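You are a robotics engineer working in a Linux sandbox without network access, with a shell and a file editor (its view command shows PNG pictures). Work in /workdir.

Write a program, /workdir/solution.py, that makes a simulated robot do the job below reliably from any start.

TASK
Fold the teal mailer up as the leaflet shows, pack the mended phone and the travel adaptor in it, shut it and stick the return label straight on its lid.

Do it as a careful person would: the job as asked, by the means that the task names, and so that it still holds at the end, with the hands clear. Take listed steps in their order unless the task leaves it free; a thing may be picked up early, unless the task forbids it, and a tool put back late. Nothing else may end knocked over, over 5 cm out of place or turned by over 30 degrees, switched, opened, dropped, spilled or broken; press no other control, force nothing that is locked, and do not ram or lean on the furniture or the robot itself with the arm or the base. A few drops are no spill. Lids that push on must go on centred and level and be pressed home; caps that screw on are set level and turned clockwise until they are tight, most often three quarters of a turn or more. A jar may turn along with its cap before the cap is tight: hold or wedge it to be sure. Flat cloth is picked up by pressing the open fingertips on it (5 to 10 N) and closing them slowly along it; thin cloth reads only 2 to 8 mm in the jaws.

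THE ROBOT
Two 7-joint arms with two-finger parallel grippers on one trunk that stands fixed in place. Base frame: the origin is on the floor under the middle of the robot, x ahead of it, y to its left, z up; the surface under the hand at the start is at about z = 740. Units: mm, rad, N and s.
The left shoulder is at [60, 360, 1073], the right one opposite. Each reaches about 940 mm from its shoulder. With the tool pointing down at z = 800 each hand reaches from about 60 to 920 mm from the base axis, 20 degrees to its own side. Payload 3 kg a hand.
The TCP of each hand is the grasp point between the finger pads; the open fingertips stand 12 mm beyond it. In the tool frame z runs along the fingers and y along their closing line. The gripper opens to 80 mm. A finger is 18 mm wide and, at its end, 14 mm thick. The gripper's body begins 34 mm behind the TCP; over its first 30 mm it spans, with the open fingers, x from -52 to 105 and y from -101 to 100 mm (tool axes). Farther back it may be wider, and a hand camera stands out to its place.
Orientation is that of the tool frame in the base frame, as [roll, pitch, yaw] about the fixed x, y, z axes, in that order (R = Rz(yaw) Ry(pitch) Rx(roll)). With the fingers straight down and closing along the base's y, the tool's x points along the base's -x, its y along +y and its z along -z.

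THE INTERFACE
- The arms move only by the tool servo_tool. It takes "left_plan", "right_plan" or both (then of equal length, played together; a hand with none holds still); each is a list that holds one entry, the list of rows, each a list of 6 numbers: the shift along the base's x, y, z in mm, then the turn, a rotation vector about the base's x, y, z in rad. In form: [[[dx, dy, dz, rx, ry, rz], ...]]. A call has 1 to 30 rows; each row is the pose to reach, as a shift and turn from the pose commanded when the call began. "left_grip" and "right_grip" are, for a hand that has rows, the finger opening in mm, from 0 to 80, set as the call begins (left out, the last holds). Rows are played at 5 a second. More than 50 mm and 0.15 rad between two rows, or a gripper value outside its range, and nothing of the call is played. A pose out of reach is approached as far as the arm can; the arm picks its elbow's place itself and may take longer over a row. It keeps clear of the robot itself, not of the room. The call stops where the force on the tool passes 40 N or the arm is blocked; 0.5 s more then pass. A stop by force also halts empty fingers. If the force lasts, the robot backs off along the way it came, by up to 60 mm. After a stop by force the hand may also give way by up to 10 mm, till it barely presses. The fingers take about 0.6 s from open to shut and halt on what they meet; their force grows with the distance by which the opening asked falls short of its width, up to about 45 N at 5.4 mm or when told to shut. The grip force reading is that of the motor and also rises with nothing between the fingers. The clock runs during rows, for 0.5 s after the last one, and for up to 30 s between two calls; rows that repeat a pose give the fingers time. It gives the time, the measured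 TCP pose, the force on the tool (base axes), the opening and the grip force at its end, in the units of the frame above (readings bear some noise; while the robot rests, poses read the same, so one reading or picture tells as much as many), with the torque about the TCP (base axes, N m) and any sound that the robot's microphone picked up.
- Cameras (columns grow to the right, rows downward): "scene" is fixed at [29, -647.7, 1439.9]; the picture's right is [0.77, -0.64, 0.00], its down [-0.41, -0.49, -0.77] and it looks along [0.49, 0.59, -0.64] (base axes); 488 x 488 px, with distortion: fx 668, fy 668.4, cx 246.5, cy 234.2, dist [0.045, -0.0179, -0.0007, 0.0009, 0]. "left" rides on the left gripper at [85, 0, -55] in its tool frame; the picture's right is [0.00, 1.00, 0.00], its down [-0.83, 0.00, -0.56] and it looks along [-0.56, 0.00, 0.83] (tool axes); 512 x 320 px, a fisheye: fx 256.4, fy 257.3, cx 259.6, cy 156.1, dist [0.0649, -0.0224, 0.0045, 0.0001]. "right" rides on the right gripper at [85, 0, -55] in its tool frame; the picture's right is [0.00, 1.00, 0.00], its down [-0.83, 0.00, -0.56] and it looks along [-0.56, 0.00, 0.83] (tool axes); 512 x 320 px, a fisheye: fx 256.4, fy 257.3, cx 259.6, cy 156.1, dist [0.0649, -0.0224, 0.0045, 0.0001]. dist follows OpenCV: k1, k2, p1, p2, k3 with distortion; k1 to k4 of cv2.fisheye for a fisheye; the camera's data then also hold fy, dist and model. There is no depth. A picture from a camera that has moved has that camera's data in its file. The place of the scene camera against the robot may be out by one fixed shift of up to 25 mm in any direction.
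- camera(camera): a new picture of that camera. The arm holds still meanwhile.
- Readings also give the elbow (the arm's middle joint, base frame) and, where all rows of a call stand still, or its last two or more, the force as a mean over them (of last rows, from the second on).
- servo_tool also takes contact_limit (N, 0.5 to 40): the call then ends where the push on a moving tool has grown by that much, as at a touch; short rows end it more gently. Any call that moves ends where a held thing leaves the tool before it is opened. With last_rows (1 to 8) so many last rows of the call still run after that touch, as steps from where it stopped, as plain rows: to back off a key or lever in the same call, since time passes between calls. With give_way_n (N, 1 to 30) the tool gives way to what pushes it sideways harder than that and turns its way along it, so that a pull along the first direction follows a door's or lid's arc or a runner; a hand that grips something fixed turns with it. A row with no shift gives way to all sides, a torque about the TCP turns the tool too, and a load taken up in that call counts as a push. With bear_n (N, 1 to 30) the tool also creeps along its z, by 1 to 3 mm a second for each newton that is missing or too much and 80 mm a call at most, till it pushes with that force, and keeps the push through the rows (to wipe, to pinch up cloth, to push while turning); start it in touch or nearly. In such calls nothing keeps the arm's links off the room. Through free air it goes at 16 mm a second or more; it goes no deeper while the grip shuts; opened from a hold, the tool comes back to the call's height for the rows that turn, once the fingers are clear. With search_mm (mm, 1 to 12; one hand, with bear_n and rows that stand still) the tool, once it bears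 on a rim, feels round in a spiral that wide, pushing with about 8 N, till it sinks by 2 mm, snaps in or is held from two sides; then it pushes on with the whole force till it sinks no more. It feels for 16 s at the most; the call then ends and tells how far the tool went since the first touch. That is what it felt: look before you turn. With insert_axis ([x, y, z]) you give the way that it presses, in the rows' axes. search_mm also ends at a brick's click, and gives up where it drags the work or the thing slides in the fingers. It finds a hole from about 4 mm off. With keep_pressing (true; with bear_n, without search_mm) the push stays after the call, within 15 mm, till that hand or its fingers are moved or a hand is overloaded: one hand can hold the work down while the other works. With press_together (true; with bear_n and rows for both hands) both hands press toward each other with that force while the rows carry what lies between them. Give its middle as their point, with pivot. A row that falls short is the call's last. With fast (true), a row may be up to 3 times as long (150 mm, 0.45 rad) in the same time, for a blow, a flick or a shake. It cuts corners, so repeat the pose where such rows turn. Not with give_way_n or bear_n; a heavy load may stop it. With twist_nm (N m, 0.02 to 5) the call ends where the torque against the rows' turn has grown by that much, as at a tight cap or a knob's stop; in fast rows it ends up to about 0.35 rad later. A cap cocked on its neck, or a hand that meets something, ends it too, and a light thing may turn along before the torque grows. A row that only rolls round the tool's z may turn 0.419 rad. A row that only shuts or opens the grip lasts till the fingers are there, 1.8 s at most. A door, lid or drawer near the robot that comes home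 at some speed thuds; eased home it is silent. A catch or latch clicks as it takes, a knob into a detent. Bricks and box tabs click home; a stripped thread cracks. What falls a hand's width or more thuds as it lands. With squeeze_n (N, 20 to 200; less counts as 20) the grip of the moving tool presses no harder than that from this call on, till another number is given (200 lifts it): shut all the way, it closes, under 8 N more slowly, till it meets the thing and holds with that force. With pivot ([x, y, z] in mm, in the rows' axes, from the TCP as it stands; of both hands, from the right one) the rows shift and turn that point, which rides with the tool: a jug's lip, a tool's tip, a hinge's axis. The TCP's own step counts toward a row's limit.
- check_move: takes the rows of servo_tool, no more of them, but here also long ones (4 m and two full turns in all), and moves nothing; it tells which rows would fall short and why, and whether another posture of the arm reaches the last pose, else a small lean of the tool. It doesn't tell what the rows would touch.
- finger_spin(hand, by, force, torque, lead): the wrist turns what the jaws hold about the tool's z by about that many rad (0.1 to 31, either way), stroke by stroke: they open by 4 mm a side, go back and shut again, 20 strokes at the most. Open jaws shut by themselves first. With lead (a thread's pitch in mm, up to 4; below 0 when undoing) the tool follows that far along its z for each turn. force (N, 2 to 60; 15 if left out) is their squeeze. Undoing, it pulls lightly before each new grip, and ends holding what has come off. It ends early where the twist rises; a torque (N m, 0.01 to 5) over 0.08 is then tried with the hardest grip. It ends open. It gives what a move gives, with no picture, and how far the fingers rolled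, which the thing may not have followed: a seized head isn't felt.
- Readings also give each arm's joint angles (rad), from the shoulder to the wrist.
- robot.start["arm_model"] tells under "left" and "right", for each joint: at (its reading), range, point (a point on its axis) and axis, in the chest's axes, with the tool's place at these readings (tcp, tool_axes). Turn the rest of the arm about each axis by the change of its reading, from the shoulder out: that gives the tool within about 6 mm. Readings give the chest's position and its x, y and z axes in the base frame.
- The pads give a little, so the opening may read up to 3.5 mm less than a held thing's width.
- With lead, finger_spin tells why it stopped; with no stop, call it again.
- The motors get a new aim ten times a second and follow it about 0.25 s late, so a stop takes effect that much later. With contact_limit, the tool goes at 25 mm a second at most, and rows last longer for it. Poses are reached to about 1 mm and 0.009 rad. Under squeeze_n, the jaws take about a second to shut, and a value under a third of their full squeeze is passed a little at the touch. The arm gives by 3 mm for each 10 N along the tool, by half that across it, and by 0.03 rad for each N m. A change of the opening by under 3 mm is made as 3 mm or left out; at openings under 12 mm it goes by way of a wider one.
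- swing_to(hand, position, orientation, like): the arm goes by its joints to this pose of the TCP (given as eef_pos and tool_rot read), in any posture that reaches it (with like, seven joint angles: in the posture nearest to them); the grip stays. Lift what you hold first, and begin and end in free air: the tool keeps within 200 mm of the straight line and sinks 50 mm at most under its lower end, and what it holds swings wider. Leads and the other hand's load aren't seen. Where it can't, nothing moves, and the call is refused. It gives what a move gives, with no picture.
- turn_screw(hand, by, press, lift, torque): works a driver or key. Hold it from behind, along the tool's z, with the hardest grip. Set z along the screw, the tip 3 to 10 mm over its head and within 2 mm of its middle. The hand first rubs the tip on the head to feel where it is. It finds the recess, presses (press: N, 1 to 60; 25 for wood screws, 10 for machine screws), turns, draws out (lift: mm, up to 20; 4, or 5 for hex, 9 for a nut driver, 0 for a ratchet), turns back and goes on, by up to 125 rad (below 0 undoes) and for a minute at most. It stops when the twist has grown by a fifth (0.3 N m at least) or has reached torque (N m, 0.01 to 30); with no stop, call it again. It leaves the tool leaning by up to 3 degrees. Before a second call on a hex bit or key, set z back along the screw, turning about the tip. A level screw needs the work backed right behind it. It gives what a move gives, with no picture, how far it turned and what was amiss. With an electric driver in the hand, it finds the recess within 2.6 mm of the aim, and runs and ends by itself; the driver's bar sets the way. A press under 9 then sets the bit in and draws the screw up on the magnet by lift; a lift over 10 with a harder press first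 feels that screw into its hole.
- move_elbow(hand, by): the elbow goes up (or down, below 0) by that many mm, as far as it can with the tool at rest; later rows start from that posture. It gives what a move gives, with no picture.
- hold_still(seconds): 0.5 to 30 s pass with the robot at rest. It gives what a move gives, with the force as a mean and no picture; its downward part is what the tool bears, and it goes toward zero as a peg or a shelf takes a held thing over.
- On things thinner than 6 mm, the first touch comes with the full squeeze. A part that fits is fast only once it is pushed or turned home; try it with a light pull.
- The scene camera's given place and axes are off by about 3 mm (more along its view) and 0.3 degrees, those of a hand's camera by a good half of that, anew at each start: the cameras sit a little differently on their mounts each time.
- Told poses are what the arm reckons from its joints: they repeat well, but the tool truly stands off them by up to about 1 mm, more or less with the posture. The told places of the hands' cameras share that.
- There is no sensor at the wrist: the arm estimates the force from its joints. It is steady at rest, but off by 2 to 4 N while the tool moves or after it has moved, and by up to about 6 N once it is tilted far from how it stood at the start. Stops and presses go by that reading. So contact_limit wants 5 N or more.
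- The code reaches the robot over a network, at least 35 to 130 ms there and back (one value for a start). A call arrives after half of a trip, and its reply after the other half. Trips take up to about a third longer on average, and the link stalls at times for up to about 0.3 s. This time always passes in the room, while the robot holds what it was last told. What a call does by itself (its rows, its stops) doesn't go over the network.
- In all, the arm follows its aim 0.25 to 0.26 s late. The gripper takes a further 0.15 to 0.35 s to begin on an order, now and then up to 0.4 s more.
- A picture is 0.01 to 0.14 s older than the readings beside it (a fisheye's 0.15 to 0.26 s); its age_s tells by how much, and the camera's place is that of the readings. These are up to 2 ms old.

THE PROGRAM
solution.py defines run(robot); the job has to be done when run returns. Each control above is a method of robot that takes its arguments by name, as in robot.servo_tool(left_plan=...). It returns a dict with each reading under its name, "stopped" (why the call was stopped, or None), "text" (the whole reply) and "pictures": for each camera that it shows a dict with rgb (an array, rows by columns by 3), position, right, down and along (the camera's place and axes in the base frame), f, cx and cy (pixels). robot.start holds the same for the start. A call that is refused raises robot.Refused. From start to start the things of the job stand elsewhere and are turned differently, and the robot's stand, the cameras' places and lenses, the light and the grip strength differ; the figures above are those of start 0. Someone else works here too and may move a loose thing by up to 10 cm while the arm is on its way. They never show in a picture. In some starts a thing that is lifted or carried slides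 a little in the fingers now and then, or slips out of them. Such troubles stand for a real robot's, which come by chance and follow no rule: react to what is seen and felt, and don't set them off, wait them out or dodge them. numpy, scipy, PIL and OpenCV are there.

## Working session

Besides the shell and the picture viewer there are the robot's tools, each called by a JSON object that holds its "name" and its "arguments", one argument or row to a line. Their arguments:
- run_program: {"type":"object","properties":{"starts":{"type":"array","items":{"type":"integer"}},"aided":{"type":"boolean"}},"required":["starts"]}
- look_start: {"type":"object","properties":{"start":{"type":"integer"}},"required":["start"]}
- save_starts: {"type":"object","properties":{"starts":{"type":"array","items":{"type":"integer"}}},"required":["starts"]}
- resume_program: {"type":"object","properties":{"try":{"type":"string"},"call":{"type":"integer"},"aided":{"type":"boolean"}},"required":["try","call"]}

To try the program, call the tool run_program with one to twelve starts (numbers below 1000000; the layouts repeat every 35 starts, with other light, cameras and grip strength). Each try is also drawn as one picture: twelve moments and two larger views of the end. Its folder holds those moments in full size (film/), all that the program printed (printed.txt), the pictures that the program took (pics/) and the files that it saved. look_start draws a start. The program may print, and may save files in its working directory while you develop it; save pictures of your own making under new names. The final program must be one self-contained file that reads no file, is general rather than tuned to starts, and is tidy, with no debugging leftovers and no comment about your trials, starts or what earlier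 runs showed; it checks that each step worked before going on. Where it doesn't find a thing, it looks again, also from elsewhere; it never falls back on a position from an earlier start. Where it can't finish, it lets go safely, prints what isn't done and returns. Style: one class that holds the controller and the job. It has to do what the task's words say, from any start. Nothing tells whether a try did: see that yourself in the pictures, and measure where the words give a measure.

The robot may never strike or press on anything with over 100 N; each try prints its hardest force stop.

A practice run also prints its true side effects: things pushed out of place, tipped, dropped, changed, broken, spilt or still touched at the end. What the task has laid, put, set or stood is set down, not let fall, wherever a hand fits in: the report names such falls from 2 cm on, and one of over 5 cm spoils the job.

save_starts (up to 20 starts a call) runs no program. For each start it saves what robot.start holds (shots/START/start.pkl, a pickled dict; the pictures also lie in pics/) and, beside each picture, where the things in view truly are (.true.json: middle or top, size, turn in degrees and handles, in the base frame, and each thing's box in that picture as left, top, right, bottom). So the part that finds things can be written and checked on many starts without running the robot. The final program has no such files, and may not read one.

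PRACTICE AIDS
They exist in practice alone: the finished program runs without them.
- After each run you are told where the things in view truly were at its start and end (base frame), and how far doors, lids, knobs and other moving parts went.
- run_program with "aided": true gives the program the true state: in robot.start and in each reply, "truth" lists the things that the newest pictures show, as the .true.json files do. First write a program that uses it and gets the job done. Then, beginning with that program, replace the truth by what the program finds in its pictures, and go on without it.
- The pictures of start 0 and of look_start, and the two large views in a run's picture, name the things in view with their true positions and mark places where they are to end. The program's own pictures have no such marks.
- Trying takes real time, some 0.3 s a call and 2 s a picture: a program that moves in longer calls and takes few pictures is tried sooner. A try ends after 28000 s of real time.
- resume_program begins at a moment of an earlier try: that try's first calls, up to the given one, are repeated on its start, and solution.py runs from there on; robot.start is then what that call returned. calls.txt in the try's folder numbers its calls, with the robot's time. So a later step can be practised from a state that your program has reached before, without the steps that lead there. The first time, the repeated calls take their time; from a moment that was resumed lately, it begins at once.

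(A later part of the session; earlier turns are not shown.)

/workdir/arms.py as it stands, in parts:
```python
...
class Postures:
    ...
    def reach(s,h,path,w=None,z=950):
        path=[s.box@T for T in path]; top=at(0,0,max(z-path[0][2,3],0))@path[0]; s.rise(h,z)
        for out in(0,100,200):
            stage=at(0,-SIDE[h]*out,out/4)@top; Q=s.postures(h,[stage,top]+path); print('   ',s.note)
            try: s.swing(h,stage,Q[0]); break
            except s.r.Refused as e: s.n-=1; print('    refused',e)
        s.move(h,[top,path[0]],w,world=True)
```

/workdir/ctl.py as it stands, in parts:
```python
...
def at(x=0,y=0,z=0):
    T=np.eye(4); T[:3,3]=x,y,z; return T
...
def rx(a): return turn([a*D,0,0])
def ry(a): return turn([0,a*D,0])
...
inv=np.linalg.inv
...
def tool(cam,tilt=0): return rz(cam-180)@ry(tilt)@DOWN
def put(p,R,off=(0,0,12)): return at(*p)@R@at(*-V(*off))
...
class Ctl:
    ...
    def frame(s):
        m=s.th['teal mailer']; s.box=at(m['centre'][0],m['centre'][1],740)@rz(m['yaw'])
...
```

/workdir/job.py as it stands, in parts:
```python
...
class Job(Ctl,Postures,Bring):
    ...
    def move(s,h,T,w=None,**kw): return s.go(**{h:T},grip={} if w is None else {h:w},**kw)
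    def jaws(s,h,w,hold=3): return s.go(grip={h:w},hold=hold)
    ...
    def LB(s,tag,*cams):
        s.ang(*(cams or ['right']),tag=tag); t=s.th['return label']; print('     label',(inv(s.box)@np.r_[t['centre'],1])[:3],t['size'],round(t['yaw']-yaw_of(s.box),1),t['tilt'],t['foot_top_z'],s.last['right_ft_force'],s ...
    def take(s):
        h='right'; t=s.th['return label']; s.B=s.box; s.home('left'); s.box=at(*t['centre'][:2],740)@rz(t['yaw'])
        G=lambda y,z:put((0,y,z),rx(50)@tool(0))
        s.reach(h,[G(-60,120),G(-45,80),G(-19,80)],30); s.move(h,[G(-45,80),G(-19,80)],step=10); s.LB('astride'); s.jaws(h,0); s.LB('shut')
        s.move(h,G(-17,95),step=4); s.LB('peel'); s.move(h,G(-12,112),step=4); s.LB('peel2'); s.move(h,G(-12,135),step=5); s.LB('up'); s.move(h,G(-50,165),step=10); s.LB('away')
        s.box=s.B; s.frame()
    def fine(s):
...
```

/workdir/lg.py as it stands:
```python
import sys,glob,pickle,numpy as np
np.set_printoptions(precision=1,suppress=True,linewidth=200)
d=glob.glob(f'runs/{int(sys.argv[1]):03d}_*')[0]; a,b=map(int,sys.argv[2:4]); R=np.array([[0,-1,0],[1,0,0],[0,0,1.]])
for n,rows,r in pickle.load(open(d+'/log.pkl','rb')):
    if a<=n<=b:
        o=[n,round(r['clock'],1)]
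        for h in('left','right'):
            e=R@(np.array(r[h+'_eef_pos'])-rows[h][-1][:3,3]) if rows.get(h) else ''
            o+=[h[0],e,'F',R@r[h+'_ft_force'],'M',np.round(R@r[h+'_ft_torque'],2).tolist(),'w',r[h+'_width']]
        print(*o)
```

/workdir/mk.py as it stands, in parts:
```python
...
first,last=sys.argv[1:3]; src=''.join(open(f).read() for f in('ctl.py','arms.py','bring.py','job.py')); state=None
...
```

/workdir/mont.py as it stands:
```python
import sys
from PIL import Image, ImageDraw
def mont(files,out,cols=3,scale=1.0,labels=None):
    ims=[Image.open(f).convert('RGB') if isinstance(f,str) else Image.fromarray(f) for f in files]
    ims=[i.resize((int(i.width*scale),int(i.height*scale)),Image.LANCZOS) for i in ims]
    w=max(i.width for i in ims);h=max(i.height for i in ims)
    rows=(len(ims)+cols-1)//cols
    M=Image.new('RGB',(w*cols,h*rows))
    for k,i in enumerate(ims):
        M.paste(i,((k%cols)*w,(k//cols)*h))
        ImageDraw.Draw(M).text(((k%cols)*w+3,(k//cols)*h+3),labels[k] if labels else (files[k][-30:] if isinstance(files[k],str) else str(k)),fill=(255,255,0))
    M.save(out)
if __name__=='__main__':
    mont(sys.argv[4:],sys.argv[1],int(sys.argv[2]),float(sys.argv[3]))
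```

{"name": "resume_program", "arguments": {
  "try": "074_start33",
  "call": 448,
  "aided": true
}}

```text
start 33: the program ran to its end; ended at 707 s after 17 calls; force stops 0; side effects: ret label feed tipped; ret label is still touched; picture: runs/076_start33/film.png
truly, at the start (base frame, mm): teal mailer middle [545.0, 33.0, 741.0], turned -99.0 degrees; mended phone middle [655.0, 378.0, 748.0], turned 86.0 degrees; teal mailer inside top [549.0, 32.0, 743.0], turned -99.0 degrees; travel adaptor middle [496.0, 517.0, 751.0], turned 148.0 degrees; return label middle [546.0, -275.0, 815.0], turned -81.0 degrees; label feeder middle [596.0, -267.0, 777.0], turned -81.0 degrees; teal mailer right lid wing middle [692.0, -92.0, 741.0], turned to 0.0 degrees (shut 90.0, open 0.0); teal mailer right back ear middle [609.0, -86.0, 741.0], turned to 0.0 degrees (shut 90.0, open 0.0); teal mailer right wall top middle [521.0, -120.0, 741.0], turned to -0.0 degrees (shut 90.0, open 0.0); teal mailer right outer wall middle [526.0, -86.0, 741.0], turned to -0.0 degrees (shut 90.0, open 0.0); teal mailer right inner wall middle [516.0, -154.0, 741.0], turned to -0.0 degrees (shut 90.0, open 0.0); teal mailer lid middle [707.0, 7.0, 741.0], turned to -0.0 degrees (shut 90.0, open 0.0); teal mailer left inner wall middle [574.0, 219.0, 741.0], turned to -0.0 degrees (shut 90.0, open 0.0); teal mailer back wall middle [627.0, 20.0, 741.0], turned to -0.0 degrees (shut 90.0, open 0.0); teal mailer left wall top middle [569.0, 186.0, 741.0], turned to -0.0 degrees (shut 90.0, open 0.0); teal mailer tuck flap middle [784.0, -5.0, 741.0], turned to -0.0 degrees (shut 90.0, open 0.0)
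truly, at the end (base frame, mm): return label middle [505.0, -281.0, 887.0], turned -81.0 degrees; label feeder middle [490.0, -284.0, 825.0], turned -81.0 degrees; teal mailer left wall top middle [527.0, 162.0, 805.0], turned to 86.4 degrees (shut 90.0, open 0.0); teal mailer left outer wall middle [527.0, 166.0, 773.0], turned to 89.6 degrees (shut 90.0, open 0.0); teal mailer left lid wing middle [528.0, 154.0, 779.0], turned to 90.7 degrees (shut 90.0, open 0.0); teal mailer left inner wall middle [526.0, 159.0, 774.0], turned to 93.0 degrees (shut 90.0, open 0.0); teal mailer right wall top middle [521.0, -8.0, 805.0], turned to 89.5 degrees (shut 90.0, open 0.0); teal mailer right outer wall middle [521.0, -11.0, 773.0], turned to 89.6 degrees (shut 90.0, open 0.0); teal mailer right inner wall middle [521.0, -4.0, 774.0], turned to 89.9 degrees (shut 90.0, open 0.0); teal mailer lid middle [524.0, 77.0, 802.0], turned to 91.5 degrees (shut 90.0, open 0.0); teal mailer back wall middle [574.0, 75.0, 773.0], turned to 91.2 degrees (shut 90.0, open 0.0); teal mailer tuck flap middle [475.0, 79.0, 772.0], turned to 88.1 degrees (shut 90.0, open 0.0); teal mailer front wall middle [472.0, 79.0, 773.0], turned to 89.2 degrees (shut 90.0, open 0.0)
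truly, parts that move: teal mailer right lid wing turns from 90 (shut) to 0 (open) degrees: 0 at the start, 0 to 90.2 on the way, 90.2 at the end; teal mailer right back ear turns from 90 (shut) to 0 (open) degrees: 0 at the start, 0 to 0 on the way, 0 at the end; teal mailer right wall top turns from 90 (shut) to 0 (open) degrees: -0 at the start, -0 to 89.5 on the way, 89.5 at the end; teal mailer right outer wall turns from 90 (shut) to 0 (open) degrees: -0 at the start, -0 to 89.6 on the way, 89.6 at the end; teal mailer right inner wall turns from 90 (shut) to 0 (open) degrees: -0 at the start, -0 to 89.9 on the way, 89.9 at the end; teal mailer lid turns from 90 (shut) to 0 (open) degrees: -0 at the start, -0 to 91.5 on the way, 91.5 at the end; teal mailer left inner wall turns from 90 (shut) to 0 (open) degrees: -0 at the start, -0 to 93 on the way, 93 at the end; teal mailer back wall turns from 90 (shut) to 0 (open) degrees: -0 at the start, -0 to 91.2 on the way, 91.2 at the end
== take 448 686
    left margin 0.40 out 330 free 60 [-1.69, 0.41, 1.75, 2.39, -0.52, 0.9, 0.42]
    right margin -0.01 out 330 free 60 [1.21, -0.56, -1.26, 2.76, -2.51, 0.38, 0.47]
[455] astride lW=91 L=92 K=88
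     label [-0.  0. 75.] [88.0, 64.0, 0.0] 0.0 0 [815.0, 816.0] [-1.5, -2.2, 0.9] 29.8
[457] shut lW=91 L=92 K=88
     label [-0.  0. 82.] [88.0, 64.0, 0.0] 0.0 0 [815.0, 829.0] [-0.6, -1.1, 8.4] 0.2
[459] peel lW=91 L=92 K=88
     label [ 0.5  3.  90. ] [88.0, 64.0, 0.0] 0.0 4 [821.0, 839.0] [3.8, -1.1, -11.8] 0.2
[461] peel2 lW=91 L=92 K=88
     label [  0.1   7.1 104. ] [88.0, 64.0, 0.0] 0.0 14 [832.0, 856.0] [2.0, -4.0, -11.4] 0.2
[463] up lW=91 L=92 K=88
     label [  0.1   7.1 121. ] [88.0, 64.0, 0.0] -1.0 29 [844.0, 879.0] [2.6, -1.9, -13.7] 0.4
[465] away lW=91 L=92 K=88
     label [ -0.2 -39.5 147. ] [88.0, 64.0, 0.0] 0.0 65 [858.0, 916.0] [3.2, 0.2, -21.1] 0.4
```

```bash
cd /workdir && python3 mont.py v/m1.png 3 1 $(ls runs/076_start33/pics/*right.png | tail -6)
```

```text
(no output)
```

View /workdir/v/m1.png

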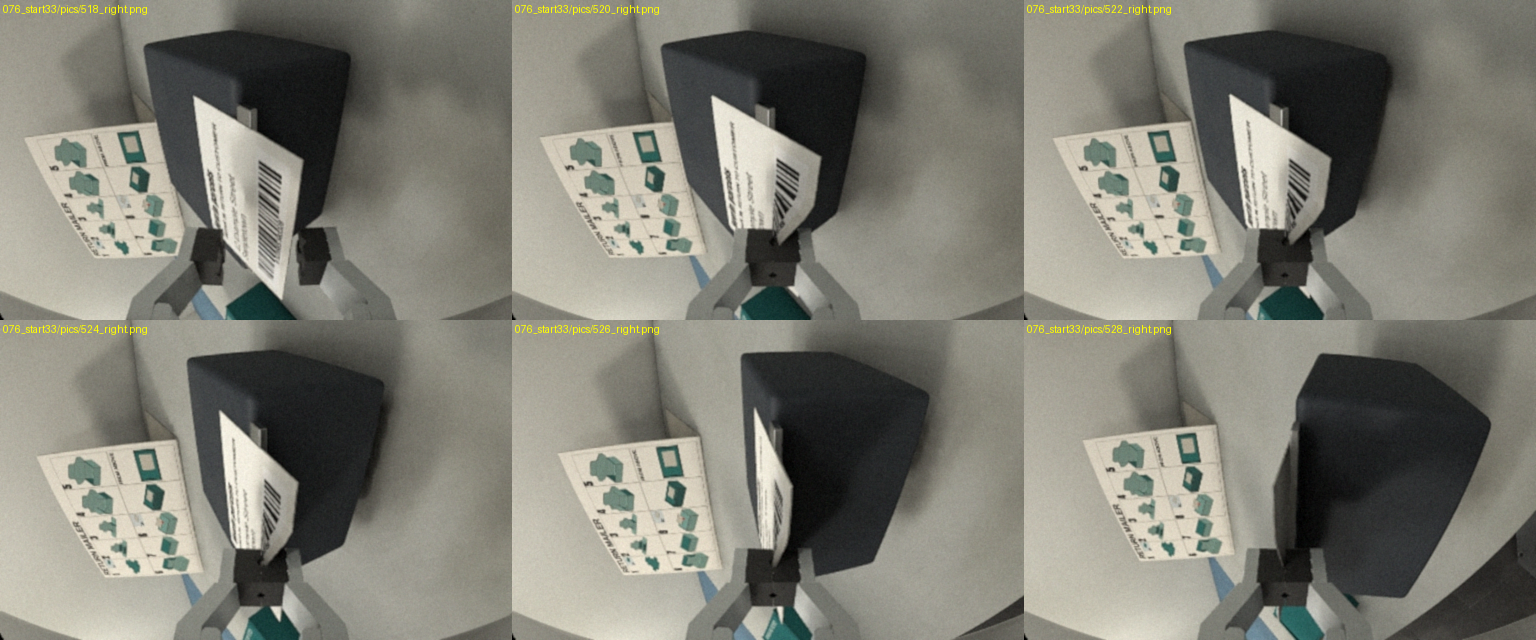

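```bash
cd /workdir && python3 - <<'E'
from PIL import Image
fs=['076_start33/pics/518_right','076_start33/pics/520_right','076_start33/pics/524_right','076_start33/pics/528_right']
o=Image.new('RGB',(1600,1000))
for i,f in enumerate(fs[:4]):
    o.paste(Image.open(f'runs/{f}.png').crop((180,70,330,290)).resize((400,586),Image.LANCZOS),(400*i,0))
o.paste(Image.open('runs/075_start33/pics/530_right.png').crop((130,70,310,220)).resize((496,413),Image.LANCZOS),(0,587))
o.paste(Image.open('runs/075_start33/pics/526_right.png').crop((160,110,360,240)).resize((635,413),Image.LANCZOS),(500,587))
o.save('v/m1.png')
E
python3 lg.py 76 450 466; ls runs/076_start33/film
```

```text
450 688.0 l [-0.5 -0.5  0.2] F [-0.6 -1.5  2. ] M [0.14, 0.03, 0.0] w 27.6 r  F [ 1.2  0.4 -0.9] M [0.05, 0.15, 0.28] w 61.9
451 689.7 l  F [-1.6 -1.2 -0.2] M [0.12, -0.08, 0.02] w 27.6 r [ 0.6 -0.   0.5] F [ 0.   1.  -0.4] M [0.07, 0.19, 0.15] w 61.9
452 693.9 l  F [-0.8 -0.4 -0.8] M [0.01, -0.1, -0.02] w 27.6 r  F [ 1.7 -0.8  1.6] M [0.02, 0.15, 0.44] w 61.9
453 695.3 l  F [-1.  -0.4  0.5] M [0.06, -0.18, -0.07] w 27.6 r [-0.  -0.7 -0.2] F [1.8 0.8 1.8] M [0.01, 0.13, 0.55] w 29.8
454 697.4 l  F [-0.4  0.3 -0.1] M [0.04, -0.04, -0.02] w 27.6 r [-0.2 -0.2 -0.8] F [ 2.2 -1.5  0.9] M [0.19, 0.23, 0.44] w 29.8
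456 699.4 l  F [-0.9 -0.8 -0.1] M [0.1, -0.03, 0.0] w 27.6 r [-0.  -0.1  2. ] F [ 1.1 -0.6  8.4] M [0.26, 0.37, 0.16] w 0.2
458 701.0 l  F [ 0.5 -1.6 -0.6] M [0.23, 0.1, -0.02] w 27.6 r [ 0.3  1.1 -3.3] F [  1.1   3.8 -11.8] M [-0.13, 0.18, 0.45] w 0.2
460 702.8 l  F [-0.6 -0.9  0.1] M [0.14, 0.03, 0.05] w 27.6 r [ 0.1  1.1 -2.7] F [  4.    2.  -11.4] M [-0.12, 0.19, 0.44] w 0.2
462 704.6 l  F [-0.2 -0.7  0.7] M [0.14, 0.01, 0.09] w 27.6 r [ 0.1  1.6 -3.6] F [  1.9   2.6 -13.7] M [0.03, 0.11, 0.35] w 0.4
464 706.4 l  F [-0.3  0.8  0. ] M [-0.03, 0.01, 0.0] w 27.6 r [ 0.3 -0.  -0.8] F [ -0.2   3.2 -21.1] M [-0.44, 0.14, 0.25] w 0.4
00_686s.png
01_686s.png
02_686s.png
03_686s.png
04_686s.png
05_686s.png
06_707s.png
07_707s.png
08_707s.png
09_707s.png
10_707s.png
11_707s.png
```

View /workdir/v/m1.png

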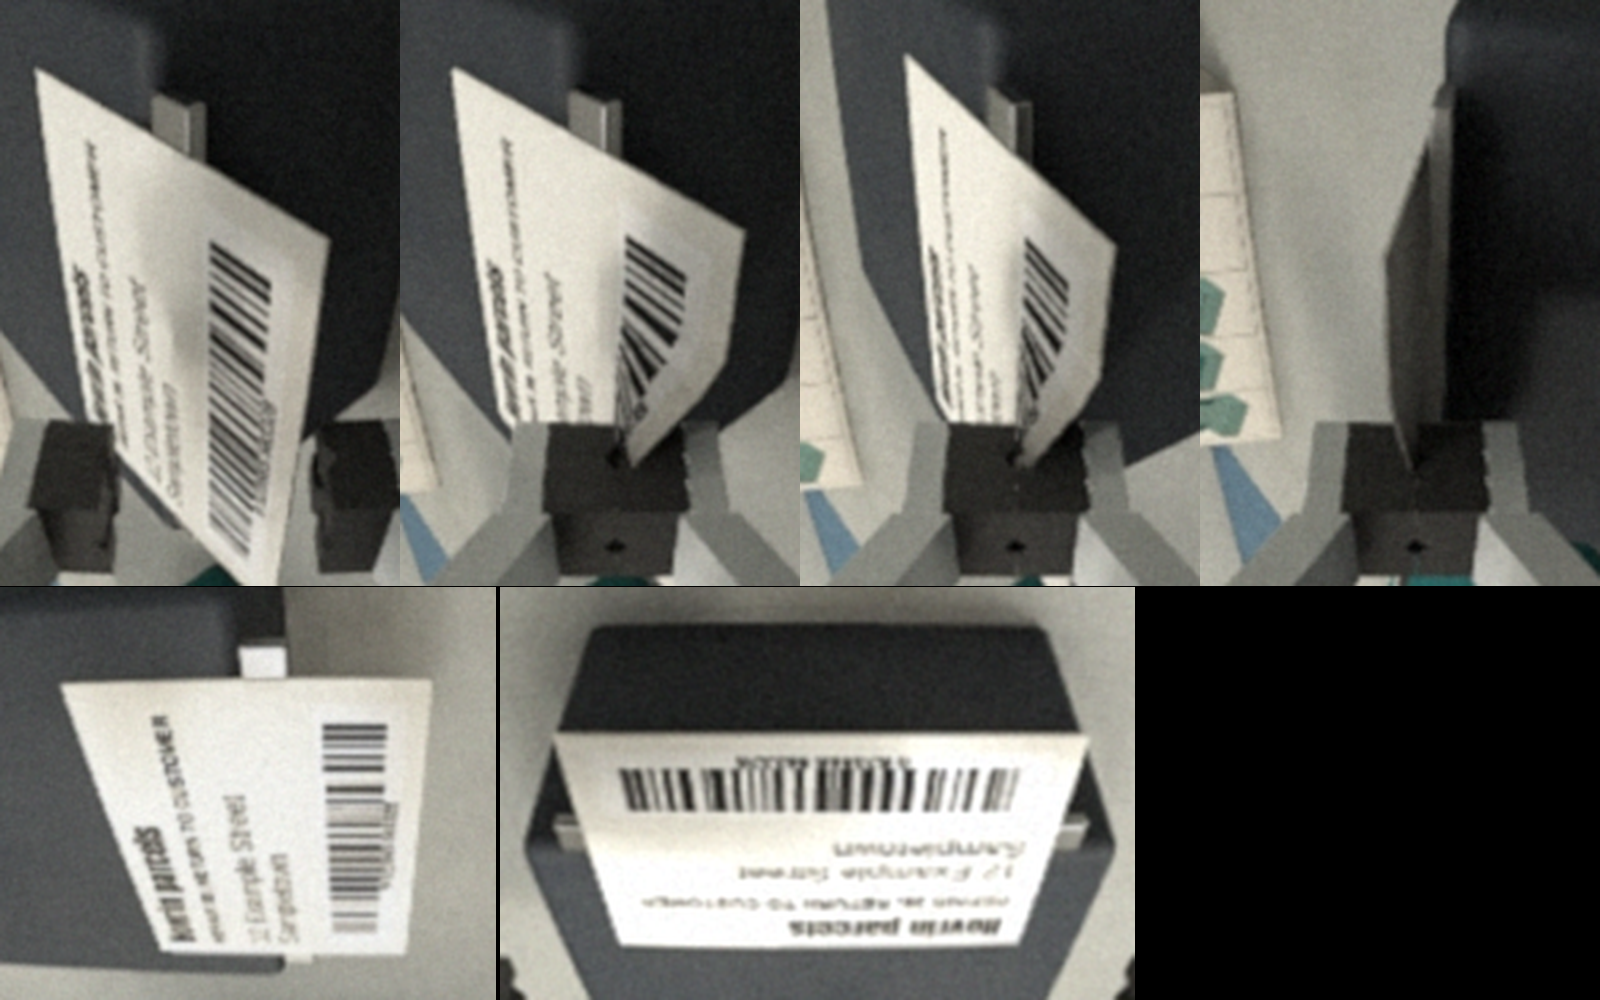

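```bash
cd /workdir && python3 - <<'E'
s=open('job.py').read()
a=s.index("        G=lambda y,z:put((0,y,z),rx(50)"); b=s.index("        s.box=s.B; s.frame()")
s=s[:a]+'''        G=lambda a,y=0,z=0:at(0,-10+y,75.3+z)@rx(90-a)@put((0,0,11),tool(0))@at(0,0,0) if 0 else at(0,-10+y,75.3+z)@rx(90-a)@put((0,0,11),tool(0))
        s.reach(h,[G(35,-40,40),G(35,-25),G(35),G(90),G(120)],30); s.move(h,[G(35,-25),G(35)],step=10); s.jaws(h,0); s.LB('shut')
        y=0
        for y in(-3,-8): s.move(h,G(35,y),step=2,hold=4); s.LB(('pull',y)); print('   feeder',(inv(s.box)@np.r_[s.th['label feeder']['centre'],1])[:3])
        y=(inv(s.box)@np.r_[s.th['return label']['centre'],1])[1]
        for a in(60,90):
            s.move(h,G(a,y),astep=4,hold=2); s.LB(a); s.move(h,G(a,y,5),step=2,hold=4); s.LB((a,'up')); print('   feeder',(inv(s.box)@np.r_[s.th['label feeder']['centre'],1])[:3]); s.move(h,G(a,y),step=2)
'''+s[b:]
open('job.py','w').write(s)
E
python3 mk.py take take 74 end
```

```text
resume 074_start33 call 448
```

{"name": "resume_program", "arguments": {
  "try": "074_start33",
  "call": 448,
  "aided": true
}}

```text
start 33: the program ran to its end; ended at 697 s after 7 calls; force stops 0; side effects: none; picture: runs/077_start33/film.png
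truly, at the start (base frame, mm): teal mailer middle [545.0, 33.0, 741.0], turned -99.0 degrees; mended phone middle [655.0, 378.0, 748.0], turned 86.0 degrees; teal mailer inside top [549.0, 32.0, 743.0], turned -99.0 degrees; travel adaptor middle [496.0, 517.0, 751.0], turned 148.0 degrees; return label middle [546.0, -275.0, 815.0], turned -81.0 degrees; label feeder middle [596.0, -267.0, 777.0], turned -81.0 degrees; teal mailer right lid wing middle [692.0, -92.0, 741.0], turned to 0.0 degrees (shut 90.0, open 0.0); teal mailer right back ear middle [609.0, -86.0, 741.0], turned to 0.0 degrees (shut 90.0, open 0.0); teal mailer right wall top middle [521.0, -120.0, 741.0], turned to -0.0 degrees (shut 90.0, open 0.0); teal mailer right outer wall middle [526.0, -86.0, 741.0], turned to -0.0 degrees (shut 90.0, open 0.0); teal mailer right inner wall middle [516.0, -154.0, 741.0], turned to -0.0 degrees (shut 90.0, open 0.0); teal mailer lid middle [707.0, 7.0, 741.0], turned to -0.0 degrees (shut 90.0, open 0.0); teal mailer left inner wall middle [574.0, 219.0, 741.0], turned to -0.0 degrees (shut 90.0, open 0.0); teal mailer back wall middle [627.0, 20.0, 741.0], turned to -0.0 degrees (shut 90.0, open 0.0); teal mailer left wall top middle [569.0, 186.0, 741.0], turned to -0.0 degrees (shut 90.0, open 0.0); teal mailer tuck flap middle [784.0, -5.0, 741.0], turned to -0.0 degrees (shut 90.0, open 0.0)
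truly, at the end (base frame, mm): return label middle [546.0, -275.0, 815.0], turned -81.0 degrees; label feeder middle [596.0, -267.0, 777.0], turned -81.0 degrees; teal mailer left wall top middle [527.0, 162.0, 805.0], turned to 86.4 degrees (shut 90.0, open 0.0); teal mailer left outer wall middle [527.0, 166.0, 773.0], turned to 89.6 degrees (shut 90.0, open 0.0); teal mailer left lid wing middle [528.0, 154.0, 779.0], turned to 90.7 degrees (shut 90.0, open 0.0); teal mailer left inner wall middle [526.0, 159.0, 774.0], turned to 93.0 degrees (shut 90.0, open 0.0); teal mailer right wall top middle [521.0, -8.0, 805.0], turned to 89.5 degrees (shut 90.0, open 0.0); teal mailer right outer wall middle [521.0, -11.0, 773.0], turned to 89.6 degrees (shut 90.0, open 0.0); teal mailer right inner wall middle [521.0, -4.0, 774.0], turned to 89.9 degrees (shut 90.0, open 0.0); teal mailer lid middle [524.0, 77.0, 802.0], turned to 91.5 degrees (shut 90.0, open 0.0); teal mailer back wall middle [574.0, 75.0, 773.0], turned to 91.2 degrees (shut 90.0, open 0.0); teal mailer tuck flap middle [475.0, 79.0, 772.0], turned to 88.1 degrees (shut 90.0, open 0.0); teal mailer front wall middle [472.0, 79.0, 773.0], turned to 89.2 degrees (shut 90.0, open 0.0)
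truly, parts that move: teal mailer right lid wing turns from 90 (shut) to 0 (open) degrees: 0 at the start, 0 to 90.2 on the way, 90.2 at the end; teal mailer right back ear turns from 90 (shut) to 0 (open) degrees: 0 at the start, 0 to 0 on the way, 0 at the end; teal mailer right wall top turns from 90 (shut) to 0 (open) degrees: -0 at the start, -0 to 89.5 on the way, 89.5 at the end; teal mailer right outer wall turns from 90 (shut) to 0 (open) degrees: -0 at the start, -0 to 89.6 on the way, 89.6 at the end; teal mailer right inner wall turns from 90 (shut) to 0 (open) degrees: -0 at the start, -0 to 89.9 on the way, 89.9 at the end; teal mailer lid turns from 90 (shut) to 0 (open) degrees: -0 at the start, -0 to 91.5 on the way, 91.5 at the end; teal mailer left inner wall turns from 90 (shut) to 0 (open) degrees: -0 at the start, -0 to 93 on the way, 93 at the end; teal mailer back wall turns from 90 (shut) to 0 (open) degrees: -0 at the start, -0 to 91.2 on the way, 91.2 at the end
== take 448 686
    left margin 0.40 out 330 free 60 [-1.69, 0.41, 1.75, 2.39, -0.52, 0.9, 0.42]
    right margin -0.13 out 319 free 60 [1.23, -0.64, -1.3, 2.8, -2.65, 0.49, 0.53]
   # 454 ['right hand out of reach, approached as far as the arm can: row 2 (row 2: joint 5 at its end (1 is at the shoulder); short by 10.0 mm and 0.0 rad)']
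HALT None olution.py", line 354, in take
[454]  l p [-608.5   90.1  239.8] e [-0.1 -0.2 -0.2] F [-1.5 -0.8  0.4] w 27.6 r p [  0.  -65.1 120.2] e [0. 0. 0.] F [ 1.7 -0.2  2.5] w 29.8
[455]  lW=91 L=92 rW=90 K=88 | base [-351.1   33.3    1. ] yaw -92.0 t0
```

```bash
cd /workdir && python3 - <<'E'
s=open('job.py').read()
s=s.replace("at(0,-10+y,75.3+z)@rx(90-a)@put((0,0,11),tool(0))@at(0,0,0) if 0 else ","")
s=s.replace("[G(35,-40,40),G(35,-25),G(35),G(90),G(120)],30); s.move(h,[G(35,-25),G(35)]","[G(48,-25,40),G(48,-25),G(48),G(90),G(120)],36); s.move(h,[G(48,-25),G(48)]").replace("s.move(h,G(35,y),step=2,hold=4)","s.move(h,G(48,y),step=2,hold=4)")
open('job.py','w').write(s)
E
python3 mk.py take take 74 end
```

```text
resume 074_start33 call 448
```

{"name": "resume_program", "arguments": {
  "try": "074_start33",
  "call": 448,
  "aided": true
}}

```text
start 33: the program ran to its end; ended at 715 s after 22 calls; force stops 0; side effects: ret label is still touched; picture: runs/078_start33/film.png
truly, at the start (base frame, mm): teal mailer middle [545.0, 33.0, 741.0], turned -99.0 degrees; mended phone middle [655.0, 378.0, 748.0], turned 86.0 degrees; teal mailer inside top [549.0, 32.0, 743.0], turned -99.0 degrees; travel adaptor middle [496.0, 517.0, 751.0], turned 148.0 degrees; return label middle [546.0, -275.0, 815.0], turned -81.0 degrees; label feeder middle [596.0, -267.0, 777.0], turned -81.0 degrees; teal mailer right lid wing middle [692.0, -92.0, 741.0], turned to 0.0 degrees (shut 90.0, open 0.0); teal mailer right back ear middle [609.0, -86.0, 741.0], turned to 0.0 degrees (shut 90.0, open 0.0); teal mailer right wall top middle [521.0, -120.0, 741.0], turned to -0.0 degrees (shut 90.0, open 0.0); teal mailer right outer wall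 middle [526.0, -86.0, 741.0], turned to -0.0 degrees (shut 90.0, open 0.0); teal mailer right inner wall middle [516.0, -154.0, 741.0], turned to -0.0 degrees (shut 90.0, open 0.0); teal mailer lid middle [707.0, 7.0, 741.0], turned to -0.0 degrees (shut 90.0, open 0.0); teal mailer left inner wall middle [574.0, 219.0, 741.0], turned to -0.0 degrees (shut 90.0, open 0.0); teal mailer back wall middle [627.0, 20.0, 741.0], turned to -0.0 degrees (shut 90.0, open 0.0); teal mailer left wall top middle [569.0, 186.0, 741.0], turned to -0.0 degrees (shut 90.0, open 0.0); teal mailer tuck flap middle [784.0, -5.0, 741.0], turned to -0.0 degrees (shut 90.0, open 0.0)
truly, at the end (base frame, mm): return label middle [543.0, -276.0, 826.0], turned -81.0 degrees; label feeder middle [593.0, -268.0, 777.0], turned -81.0 degrees; teal mailer left wall top middle [527.0, 162.0, 805.0], turned to 86.4 degrees (shut 90.0, open 0.0); teal mailer left outer wall middle [527.0, 166.0, 773.0], turned to 89.6 degrees (shut 90.0, open 0.0); teal mailer right wall top middle [521.0, -8.0, 805.0], turned to 89.5 degrees (shut 90.0, open 0.0); teal mailer left lid wing middle [528.0, 154.0, 779.0], turned to 90.7 degrees (shut 90.0, open 0.0); teal mailer right outer wall middle [521.0, -11.0, 773.0], turned to 89.6 degrees (shut 90.0, open 0.0); teal mailer right inner wall middle [521.0, -4.0, 774.0], turned to 89.9 degrees (shut 90.0, open 0.0); teal mailer lid middle [524.0, 77.0, 802.0], turned to 91.5 degrees (shut 90.0, open 0.0); teal mailer back wall middle [574.0, 75.0, 773.0], turned to 91.2 degrees (shut 90.0, open 0.0); teal mailer tuck flap middle [475.0, 79.0, 772.0], turned to 88.1 degrees (shut 90.0, open 0.0); teal mailer front wall middle [472.0, 79.0, 773.0], turned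 to 89.2 degrees (shut 90.0, open 0.0)
truly, parts that move: teal mailer right lid wing turns from 90 (shut) to 0 (open) degrees: 0 at the start, 0 to 90.2 on the way, 90.2 at the end; teal mailer right back ear turns from 90 (shut) to 0 (open) degrees: 0 at the start, 0 to 0 on the way, 0 at the end; teal mailer right wall top turns from 90 (shut) to 0 (open) degrees: -0 at the start, -0 to 89.5 on the way, 89.5 at the end; teal mailer right outer wall turns from 90 (shut) to 0 (open) degrees: -0 at the start, -0 to 89.6 on the way, 89.6 at the end; teal mailer right inner wall turns from 90 (shut) to 0 (open) degrees: -0 at the start, -0 to 89.9 on the way, 89.9 at the end; teal mailer lid turns from 90 (shut) to 0 (open) degrees: -0 at the start, -0 to 91.5 on the way, 91.5 at the end; teal mailer left inner wall turns from 90 (shut) to 0 (open) degrees: -0 at the start, -0 to 93 on the way, 93 at the end; teal mailer back wall turns from 90 (shut) to 0 (open) degrees: -0 at the start, -0 to 91.2 on the way, 91.2 at the end
== take 448 686
    left margin 0.40 out 330 free 60 [-1.69, 0.41, 1.75, 2.39, -0.52, 0.9, 0.42]
    right margin 0.25 out 320 free 60 [1.3, -0.48, -1.35, 2.68, -2.18, 0.28, 0.19]
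[456] shut lW=91 L=92 K=88
     label [-0.  0. 83.] [88.0, 64.0, 0.0] 0.0 0 [815.0, 832.0] [0.1, -2.1, 1.1] 0.2
[458] ('pull', -3) lW=91 L=92 K=88
     label [-0.  0. 83.] [88.0, 64.0, 0.0] 0.0 0 [815.0, 831.0] [8.3, 1.8, 1.0] 0.2
   feeder [-0.1 50.6 37. ]
[460] ('pull', -8) lW=91 L=92 K=88
     label [ 0.5 -3.1 83. ] [88.0, 64.0, 0.0] 0.0 0 [815.0, 831.0] [11.9, 2.1, 0.6] 0.2
   feeder [-0.4 48.7 37. ]
[462] 60 lW=91 L=92 K=88
     label [ 0.5 -3.1 85. ] [88.0, 64.0, 0.0] 0.0 0 [815.0, 834.0] [-2.6, -2.6, -0.1] 0.2
[464] (60, 'up') lW=91 L=92 K=88
     label [ 0.5 -3.1 85. ] [88.0, 64.0, 0.0] 0.0 0 [815.0, 835.0] [-4.7, -2.4, -6.4] 0.2
   feeder [ 0.4 47.5 37. ]
[467] 90 lW=91 L=92 K=88
     label [ 0.5 -3.1 86. ] [88.0, 64.0, 0.0] 0.0 0 [815.0, 837.0] [-5.3, -1.3, -0.2] 0.2
[469] (90, 'up') lW=91 L=92 K=88
     label [ 0.5 -3.1 86. ] [88.0, 64.0, 0.0] 0.0 0 [815.0, 837.0] [-4.3, -0.5, -4.3] 0.2
   feeder [ 0.4 47.5 37. ]
```

```bash
cd /workdir && python3 - <<'E'
from PIL import Image
import glob
fs=sorted(glob.glob('runs/078_start33/pics/*right.png'))[-7:]
o=Image.new('RGB',(1600,1000))
for i,f in enumerate(fs):
    o.paste(Image.open(f).crop((170,60,350,285)).resize((400,500),Image.LANCZOS),(400*(i%4),500*(i//4)))
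o.save('v/m1.png')
E
```

```text
(no output)
```

View /workdir/v/m1.png

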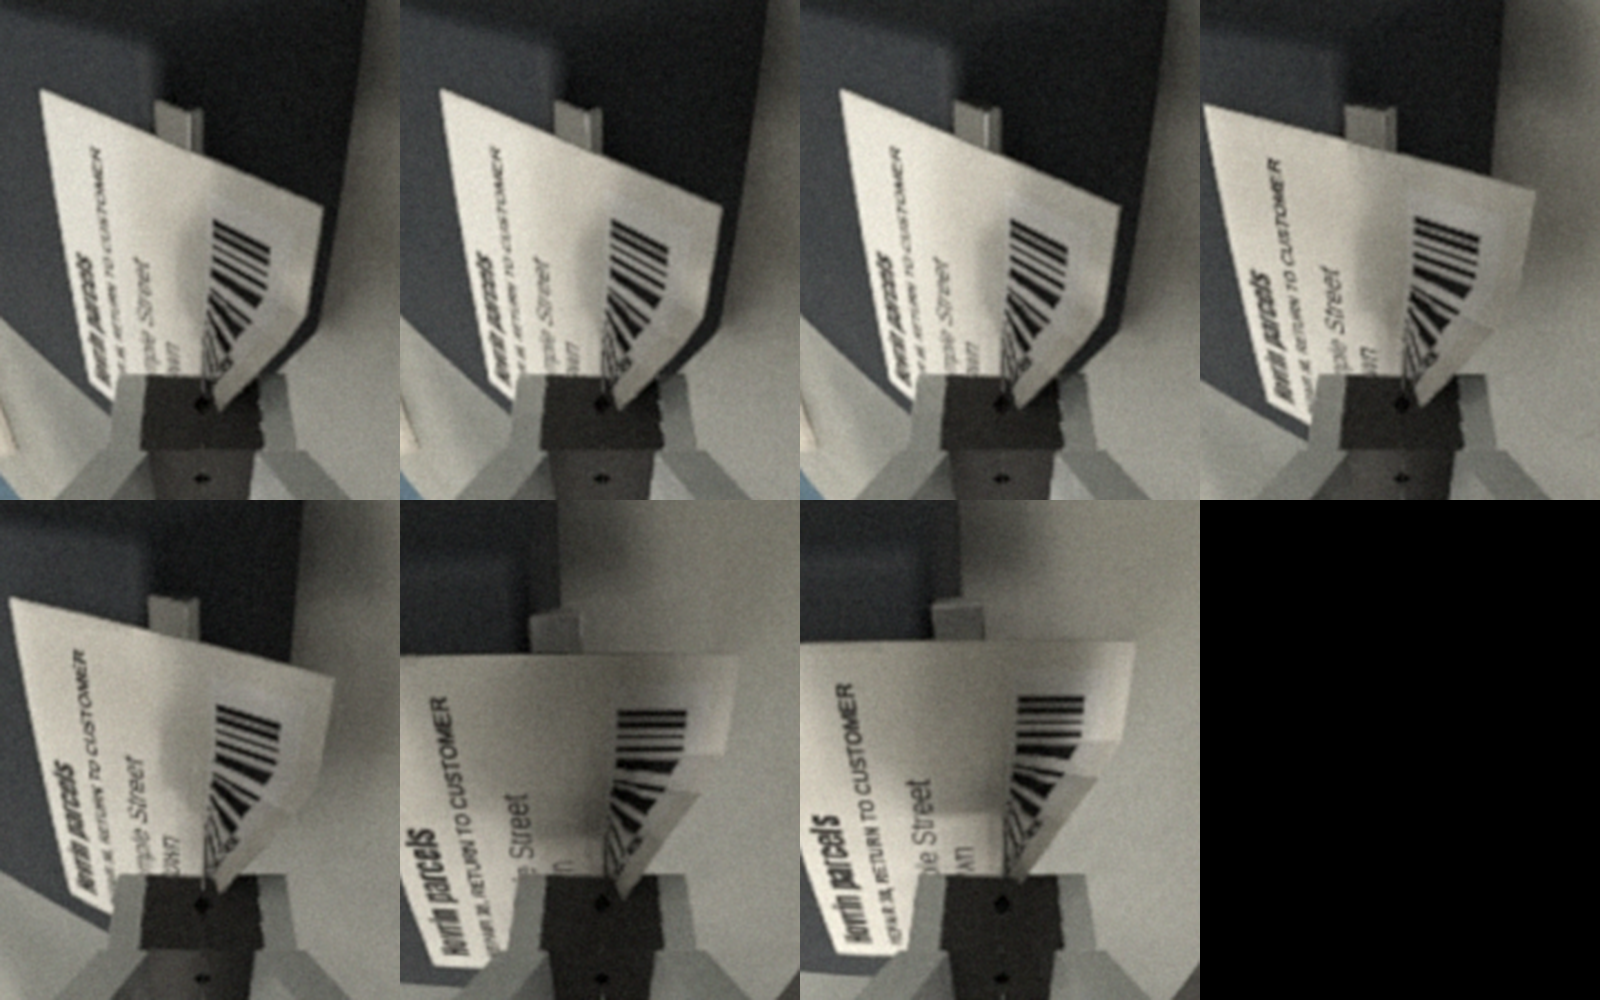

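```bash
cd /workdir && python3 - <<'E'
s=open('job.py').read()
a=s.index("        G=lambda a,y=0,z=0:at(0,-10+y"); b=s.index("        s.box=s.B; s.frame()")
s=s[:a]+'''        G=lambda a,y=0,z=0:at(0,-10.7+y,75.3+z)@rx(90-a)@put((0,0,6),tool(0))
        s.reach(h,[G(48,-25,40),G(48,-25),G(48),G(90),G(120)],36); s.move(h,[G(48,-25),G(48)],step=10); s.jaws(h,0); s.LB('shut')
        s.move(h,G(90),astep=4,hold=2); s.LB(90)
        for z in(4,8): s.move(h,G(90,0,z),step=2,hold=6); s.LB(z)
        s.move(h,G(90),step=2)
        P=lambda z:put((-48,80,75+z),ry(-50)@tool(180),(-9,0,12))
        s.reach('left',[at(-60,0,0)@P(40),P(8)],0); s.move('left',P(8),step=15); s.move('left',P(-7),step=2); s.LB('held')
        for z in(6,10,14,18,26):
            s.move(h,G(90,0,z),step=2,hold=6); s.LB(z); print(s.last['left_ft_force'])
'''+s[b:]
open('job.py','w').write(s)
E
python3 mk.py take take 74 end
```

```text
resume 074_start33 call 448
```

{"name": "resume_program", "arguments": {
  "try": "074_start33",
  "call": 448,
  "aided": true
}}

```text
start 33: the program ran to its end; ended at 719 s after 20 calls; force stops 1, the hardest at 40 N; side effects: ret label feed is still touched; ret label is still touched; picture: runs/079_start33/film.png
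truly, at the start (base frame, mm): teal mailer middle [545.0, 33.0, 741.0], turned -99.0 degrees; mended phone middle [655.0, 378.0, 748.0], turned 86.0 degrees; teal mailer inside top [549.0, 32.0, 743.0], turned -99.0 degrees; travel adaptor middle [496.0, 517.0, 751.0], turned 148.0 degrees; return label middle [546.0, -275.0, 815.0], turned -81.0 degrees; label feeder middle [596.0, -267.0, 777.0], turned -81.0 degrees; teal mailer right lid wing middle [692.0, -92.0, 741.0], turned to 0.0 degrees (shut 90.0, open 0.0); teal mailer right back ear middle [609.0, -86.0, 741.0], turned to 0.0 degrees (shut 90.0, open 0.0); teal mailer right wall top middle [521.0, -120.0, 741.0], turned to -0.0 degrees (shut 90.0, open 0.0); teal mailer right outer wall middle [526.0, -86.0, 741.0], turned to -0.0 degrees (shut 90.0, open 0.0); teal mailer right inner wall middle [516.0, -154.0, 741.0], turned to -0.0 degrees (shut 90.0, open 0.0); teal mailer lid middle [707.0, 7.0, 741.0], turned to -0.0 degrees (shut 90.0, open 0.0); teal mailer left inner wall middle [574.0, 219.0, 741.0], turned to -0.0 degrees (shut 90.0, open 0.0); teal mailer back wall middle [627.0, 20.0, 741.0], turned to -0.0 degrees (shut 90.0, open 0.0); teal mailer left wall top middle [569.0, 186.0, 741.0], turned to -0.0 degrees (shut 90.0, open 0.0); teal mailer tuck flap middle [784.0, -5.0, 741.0], turned to -0.0 degrees (shut 90.0, open 0.0)
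truly, at the end (base frame, mm): return label middle [546.0, -275.0, 826.0], turned -81.0 degrees; label feeder middle [596.0, -267.0, 777.0], turned -81.0 degrees; teal mailer right wall top middle [521.0, -8.0, 805.0], turned to 89.5 degrees (shut 90.0, open 0.0); teal mailer right outer wall middle [521.0, -11.0, 773.0], turned to 89.6 degrees (shut 90.0, open 0.0); teal mailer right inner wall middle [521.0, -4.0, 774.0], turned to 89.9 degrees (shut 90.0, open 0.0); drive stand middle [568.0, -525.0, 754.0], turned 0.0 degrees; teal mailer back wall middle [574.0, 75.0, 773.0], turned to 91.2 degrees (shut 90.0, open 0.0); teal mailer lid middle [524.0, 77.0, 802.0], turned to 91.5 degrees (shut 90.0, open 0.0); teal mailer tuck flap middle [475.0, 79.0, 772.0], turned to 88.1 degrees (shut 90.0, open 0.0); teal mailer front wall middle [472.0, 79.0, 773.0], turned to 89.2 degrees (shut 90.0, open 0.0); teal mailer left lid wing middle [528.0, 154.0, 779.0], turned to 90.7 degrees (shut 90.0, open 0.0); red power lead middle [556.0, -630.0, 743.0]; teal mailer left wall top middle [527.0, 162.0, 805.0], turned to 86.4 degrees (shut 90.0, open 0.0); teal mailer left outer wall middle [527.0, 166.0, 773.0], turned to 89.6 degrees (shut 90.0, open 0.0); mailer leaflet middle [941.0, 108.0, 873.0], turned -84.0 degrees
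truly, parts that move: teal mailer right lid wing turns from 90 (shut) to 0 (open) degrees: 0 at the start, 0 to 90.2 on the way, 90.2 at the end; teal mailer right back ear turns from 90 (shut) to 0 (open) degrees: 0 at the start, 0 to 0 on the way, 0 at the end; teal mailer right wall top turns from 90 (shut) to 0 (open) degrees: -0 at the start, -0 to 89.5 on the way, 89.5 at the end; teal mailer right outer wall turns from 90 (shut) to 0 (open) degrees: -0 at the start, -0 to 89.6 on the way, 89.6 at the end; teal mailer right inner wall turns from 90 (shut) to 0 (open) degrees: -0 at the start, -0 to 89.9 on the way, 89.9 at the end; teal mailer lid turns from 90 (shut) to 0 (open) degrees: -0 at the start, -0 to 91.5 on the way, 91.5 at the end; teal mailer left inner wall turns from 90 (shut) to 0 (open) degrees: -0 at the start, -0 to 93 on the way, 93 at the end; teal mailer back wall turns from 90 (shut) to 0 (open) degrees: -0 at the start, -0 to 91.2 on the way, 91.2 at the end
== take 448 686
    left margin 0.40 out 330 free 60 [-1.69, 0.41, 1.75, 2.39, -0.52, 0.9, 0.42]
    right margin 0.24 out 324 free 60 [1.3, -0.43, -1.34, 2.66, -2.21, 0.24, 0.25]
[456] shut lW=91 L=92 K=88
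     label [-0.  0. 83.] [88.0, 64.0, 0.0] 0.0 0 [815.0, 832.0] [-3.7, -2.0, 2.4] 0.4
[458] 90 lW=91 L=92 K=88
     label [-0.  0. 86.] [88.0, 64.0, 0.0] 0.0 0 [815.0, 837.0] [-4.0, 0.4, 0.7] 0.4
[460] 4 lW=91 L=92 K=88
     label [-0.  0. 86.] [88.0, 64.0, 0.0] 0.0 0 [815.0, 837.0] [-5.7, 0.0, -2.0] 0.4
[462] 8 lW=91 L=92 K=88
     label [-0.  0. 87.] [88.0, 64.0, 0.0] 0.0 0 [816.0, 838.0] [-1.3, 1.2, -11.2] 0.4
    left margin 0.40 out 276 free 60 [-0.21, 0.94, 1.02, 1.87, -0.21, 0.13, -0.87]
   # 467 ['stopped in row 8 (left hand): the force on the tool passed its limit at 40 N (the readings are from after the stop); the commanded pose is now the measured one']
HALT stopped in row 8 (left hand): the force on the tool passed its limit at 40 N (the readings are from after the stop); the commanded pose is now the measured one olution.py", line 359, in take
[467]  l p [-66.9  81.2  85.5] e [0. 0. 0.] F [-11.9  -3.    5.3] w 3.0 r p [  0.1 -10.8  97.4] e [ 0.1 -0.1  4.1] F [ 0.4 -6.4  4.1] w 0.2
[468]  lW=91 L=92 K=88
```

```bash
cd /workdir && python3 - <<'E'
s=open('job.py').read()
s=s.replace("P=lambda z:put((-48,80,75+z),ry(-50)@tool(180),(-9,0,12))","P=lambda z:put((-48,70,75+z),ry(-45)@tool(180),(9,0,12))")
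s=s.replace("""        for z in(4,8): s.move(h,G(90,0,z),step=2,hold=6); s.LB(z)
        s.move(h,G(90),step=2)
""","").replace("P(-7),step=2","P(-5),step=2").replace("for z in(6,10,14,18,26)","for z in(6,9,12,15,18,26)")
open('job.py','w').write(s)
E
python3 mk.py take take 74 end
```

```text
resume 074_start33 call 448
```

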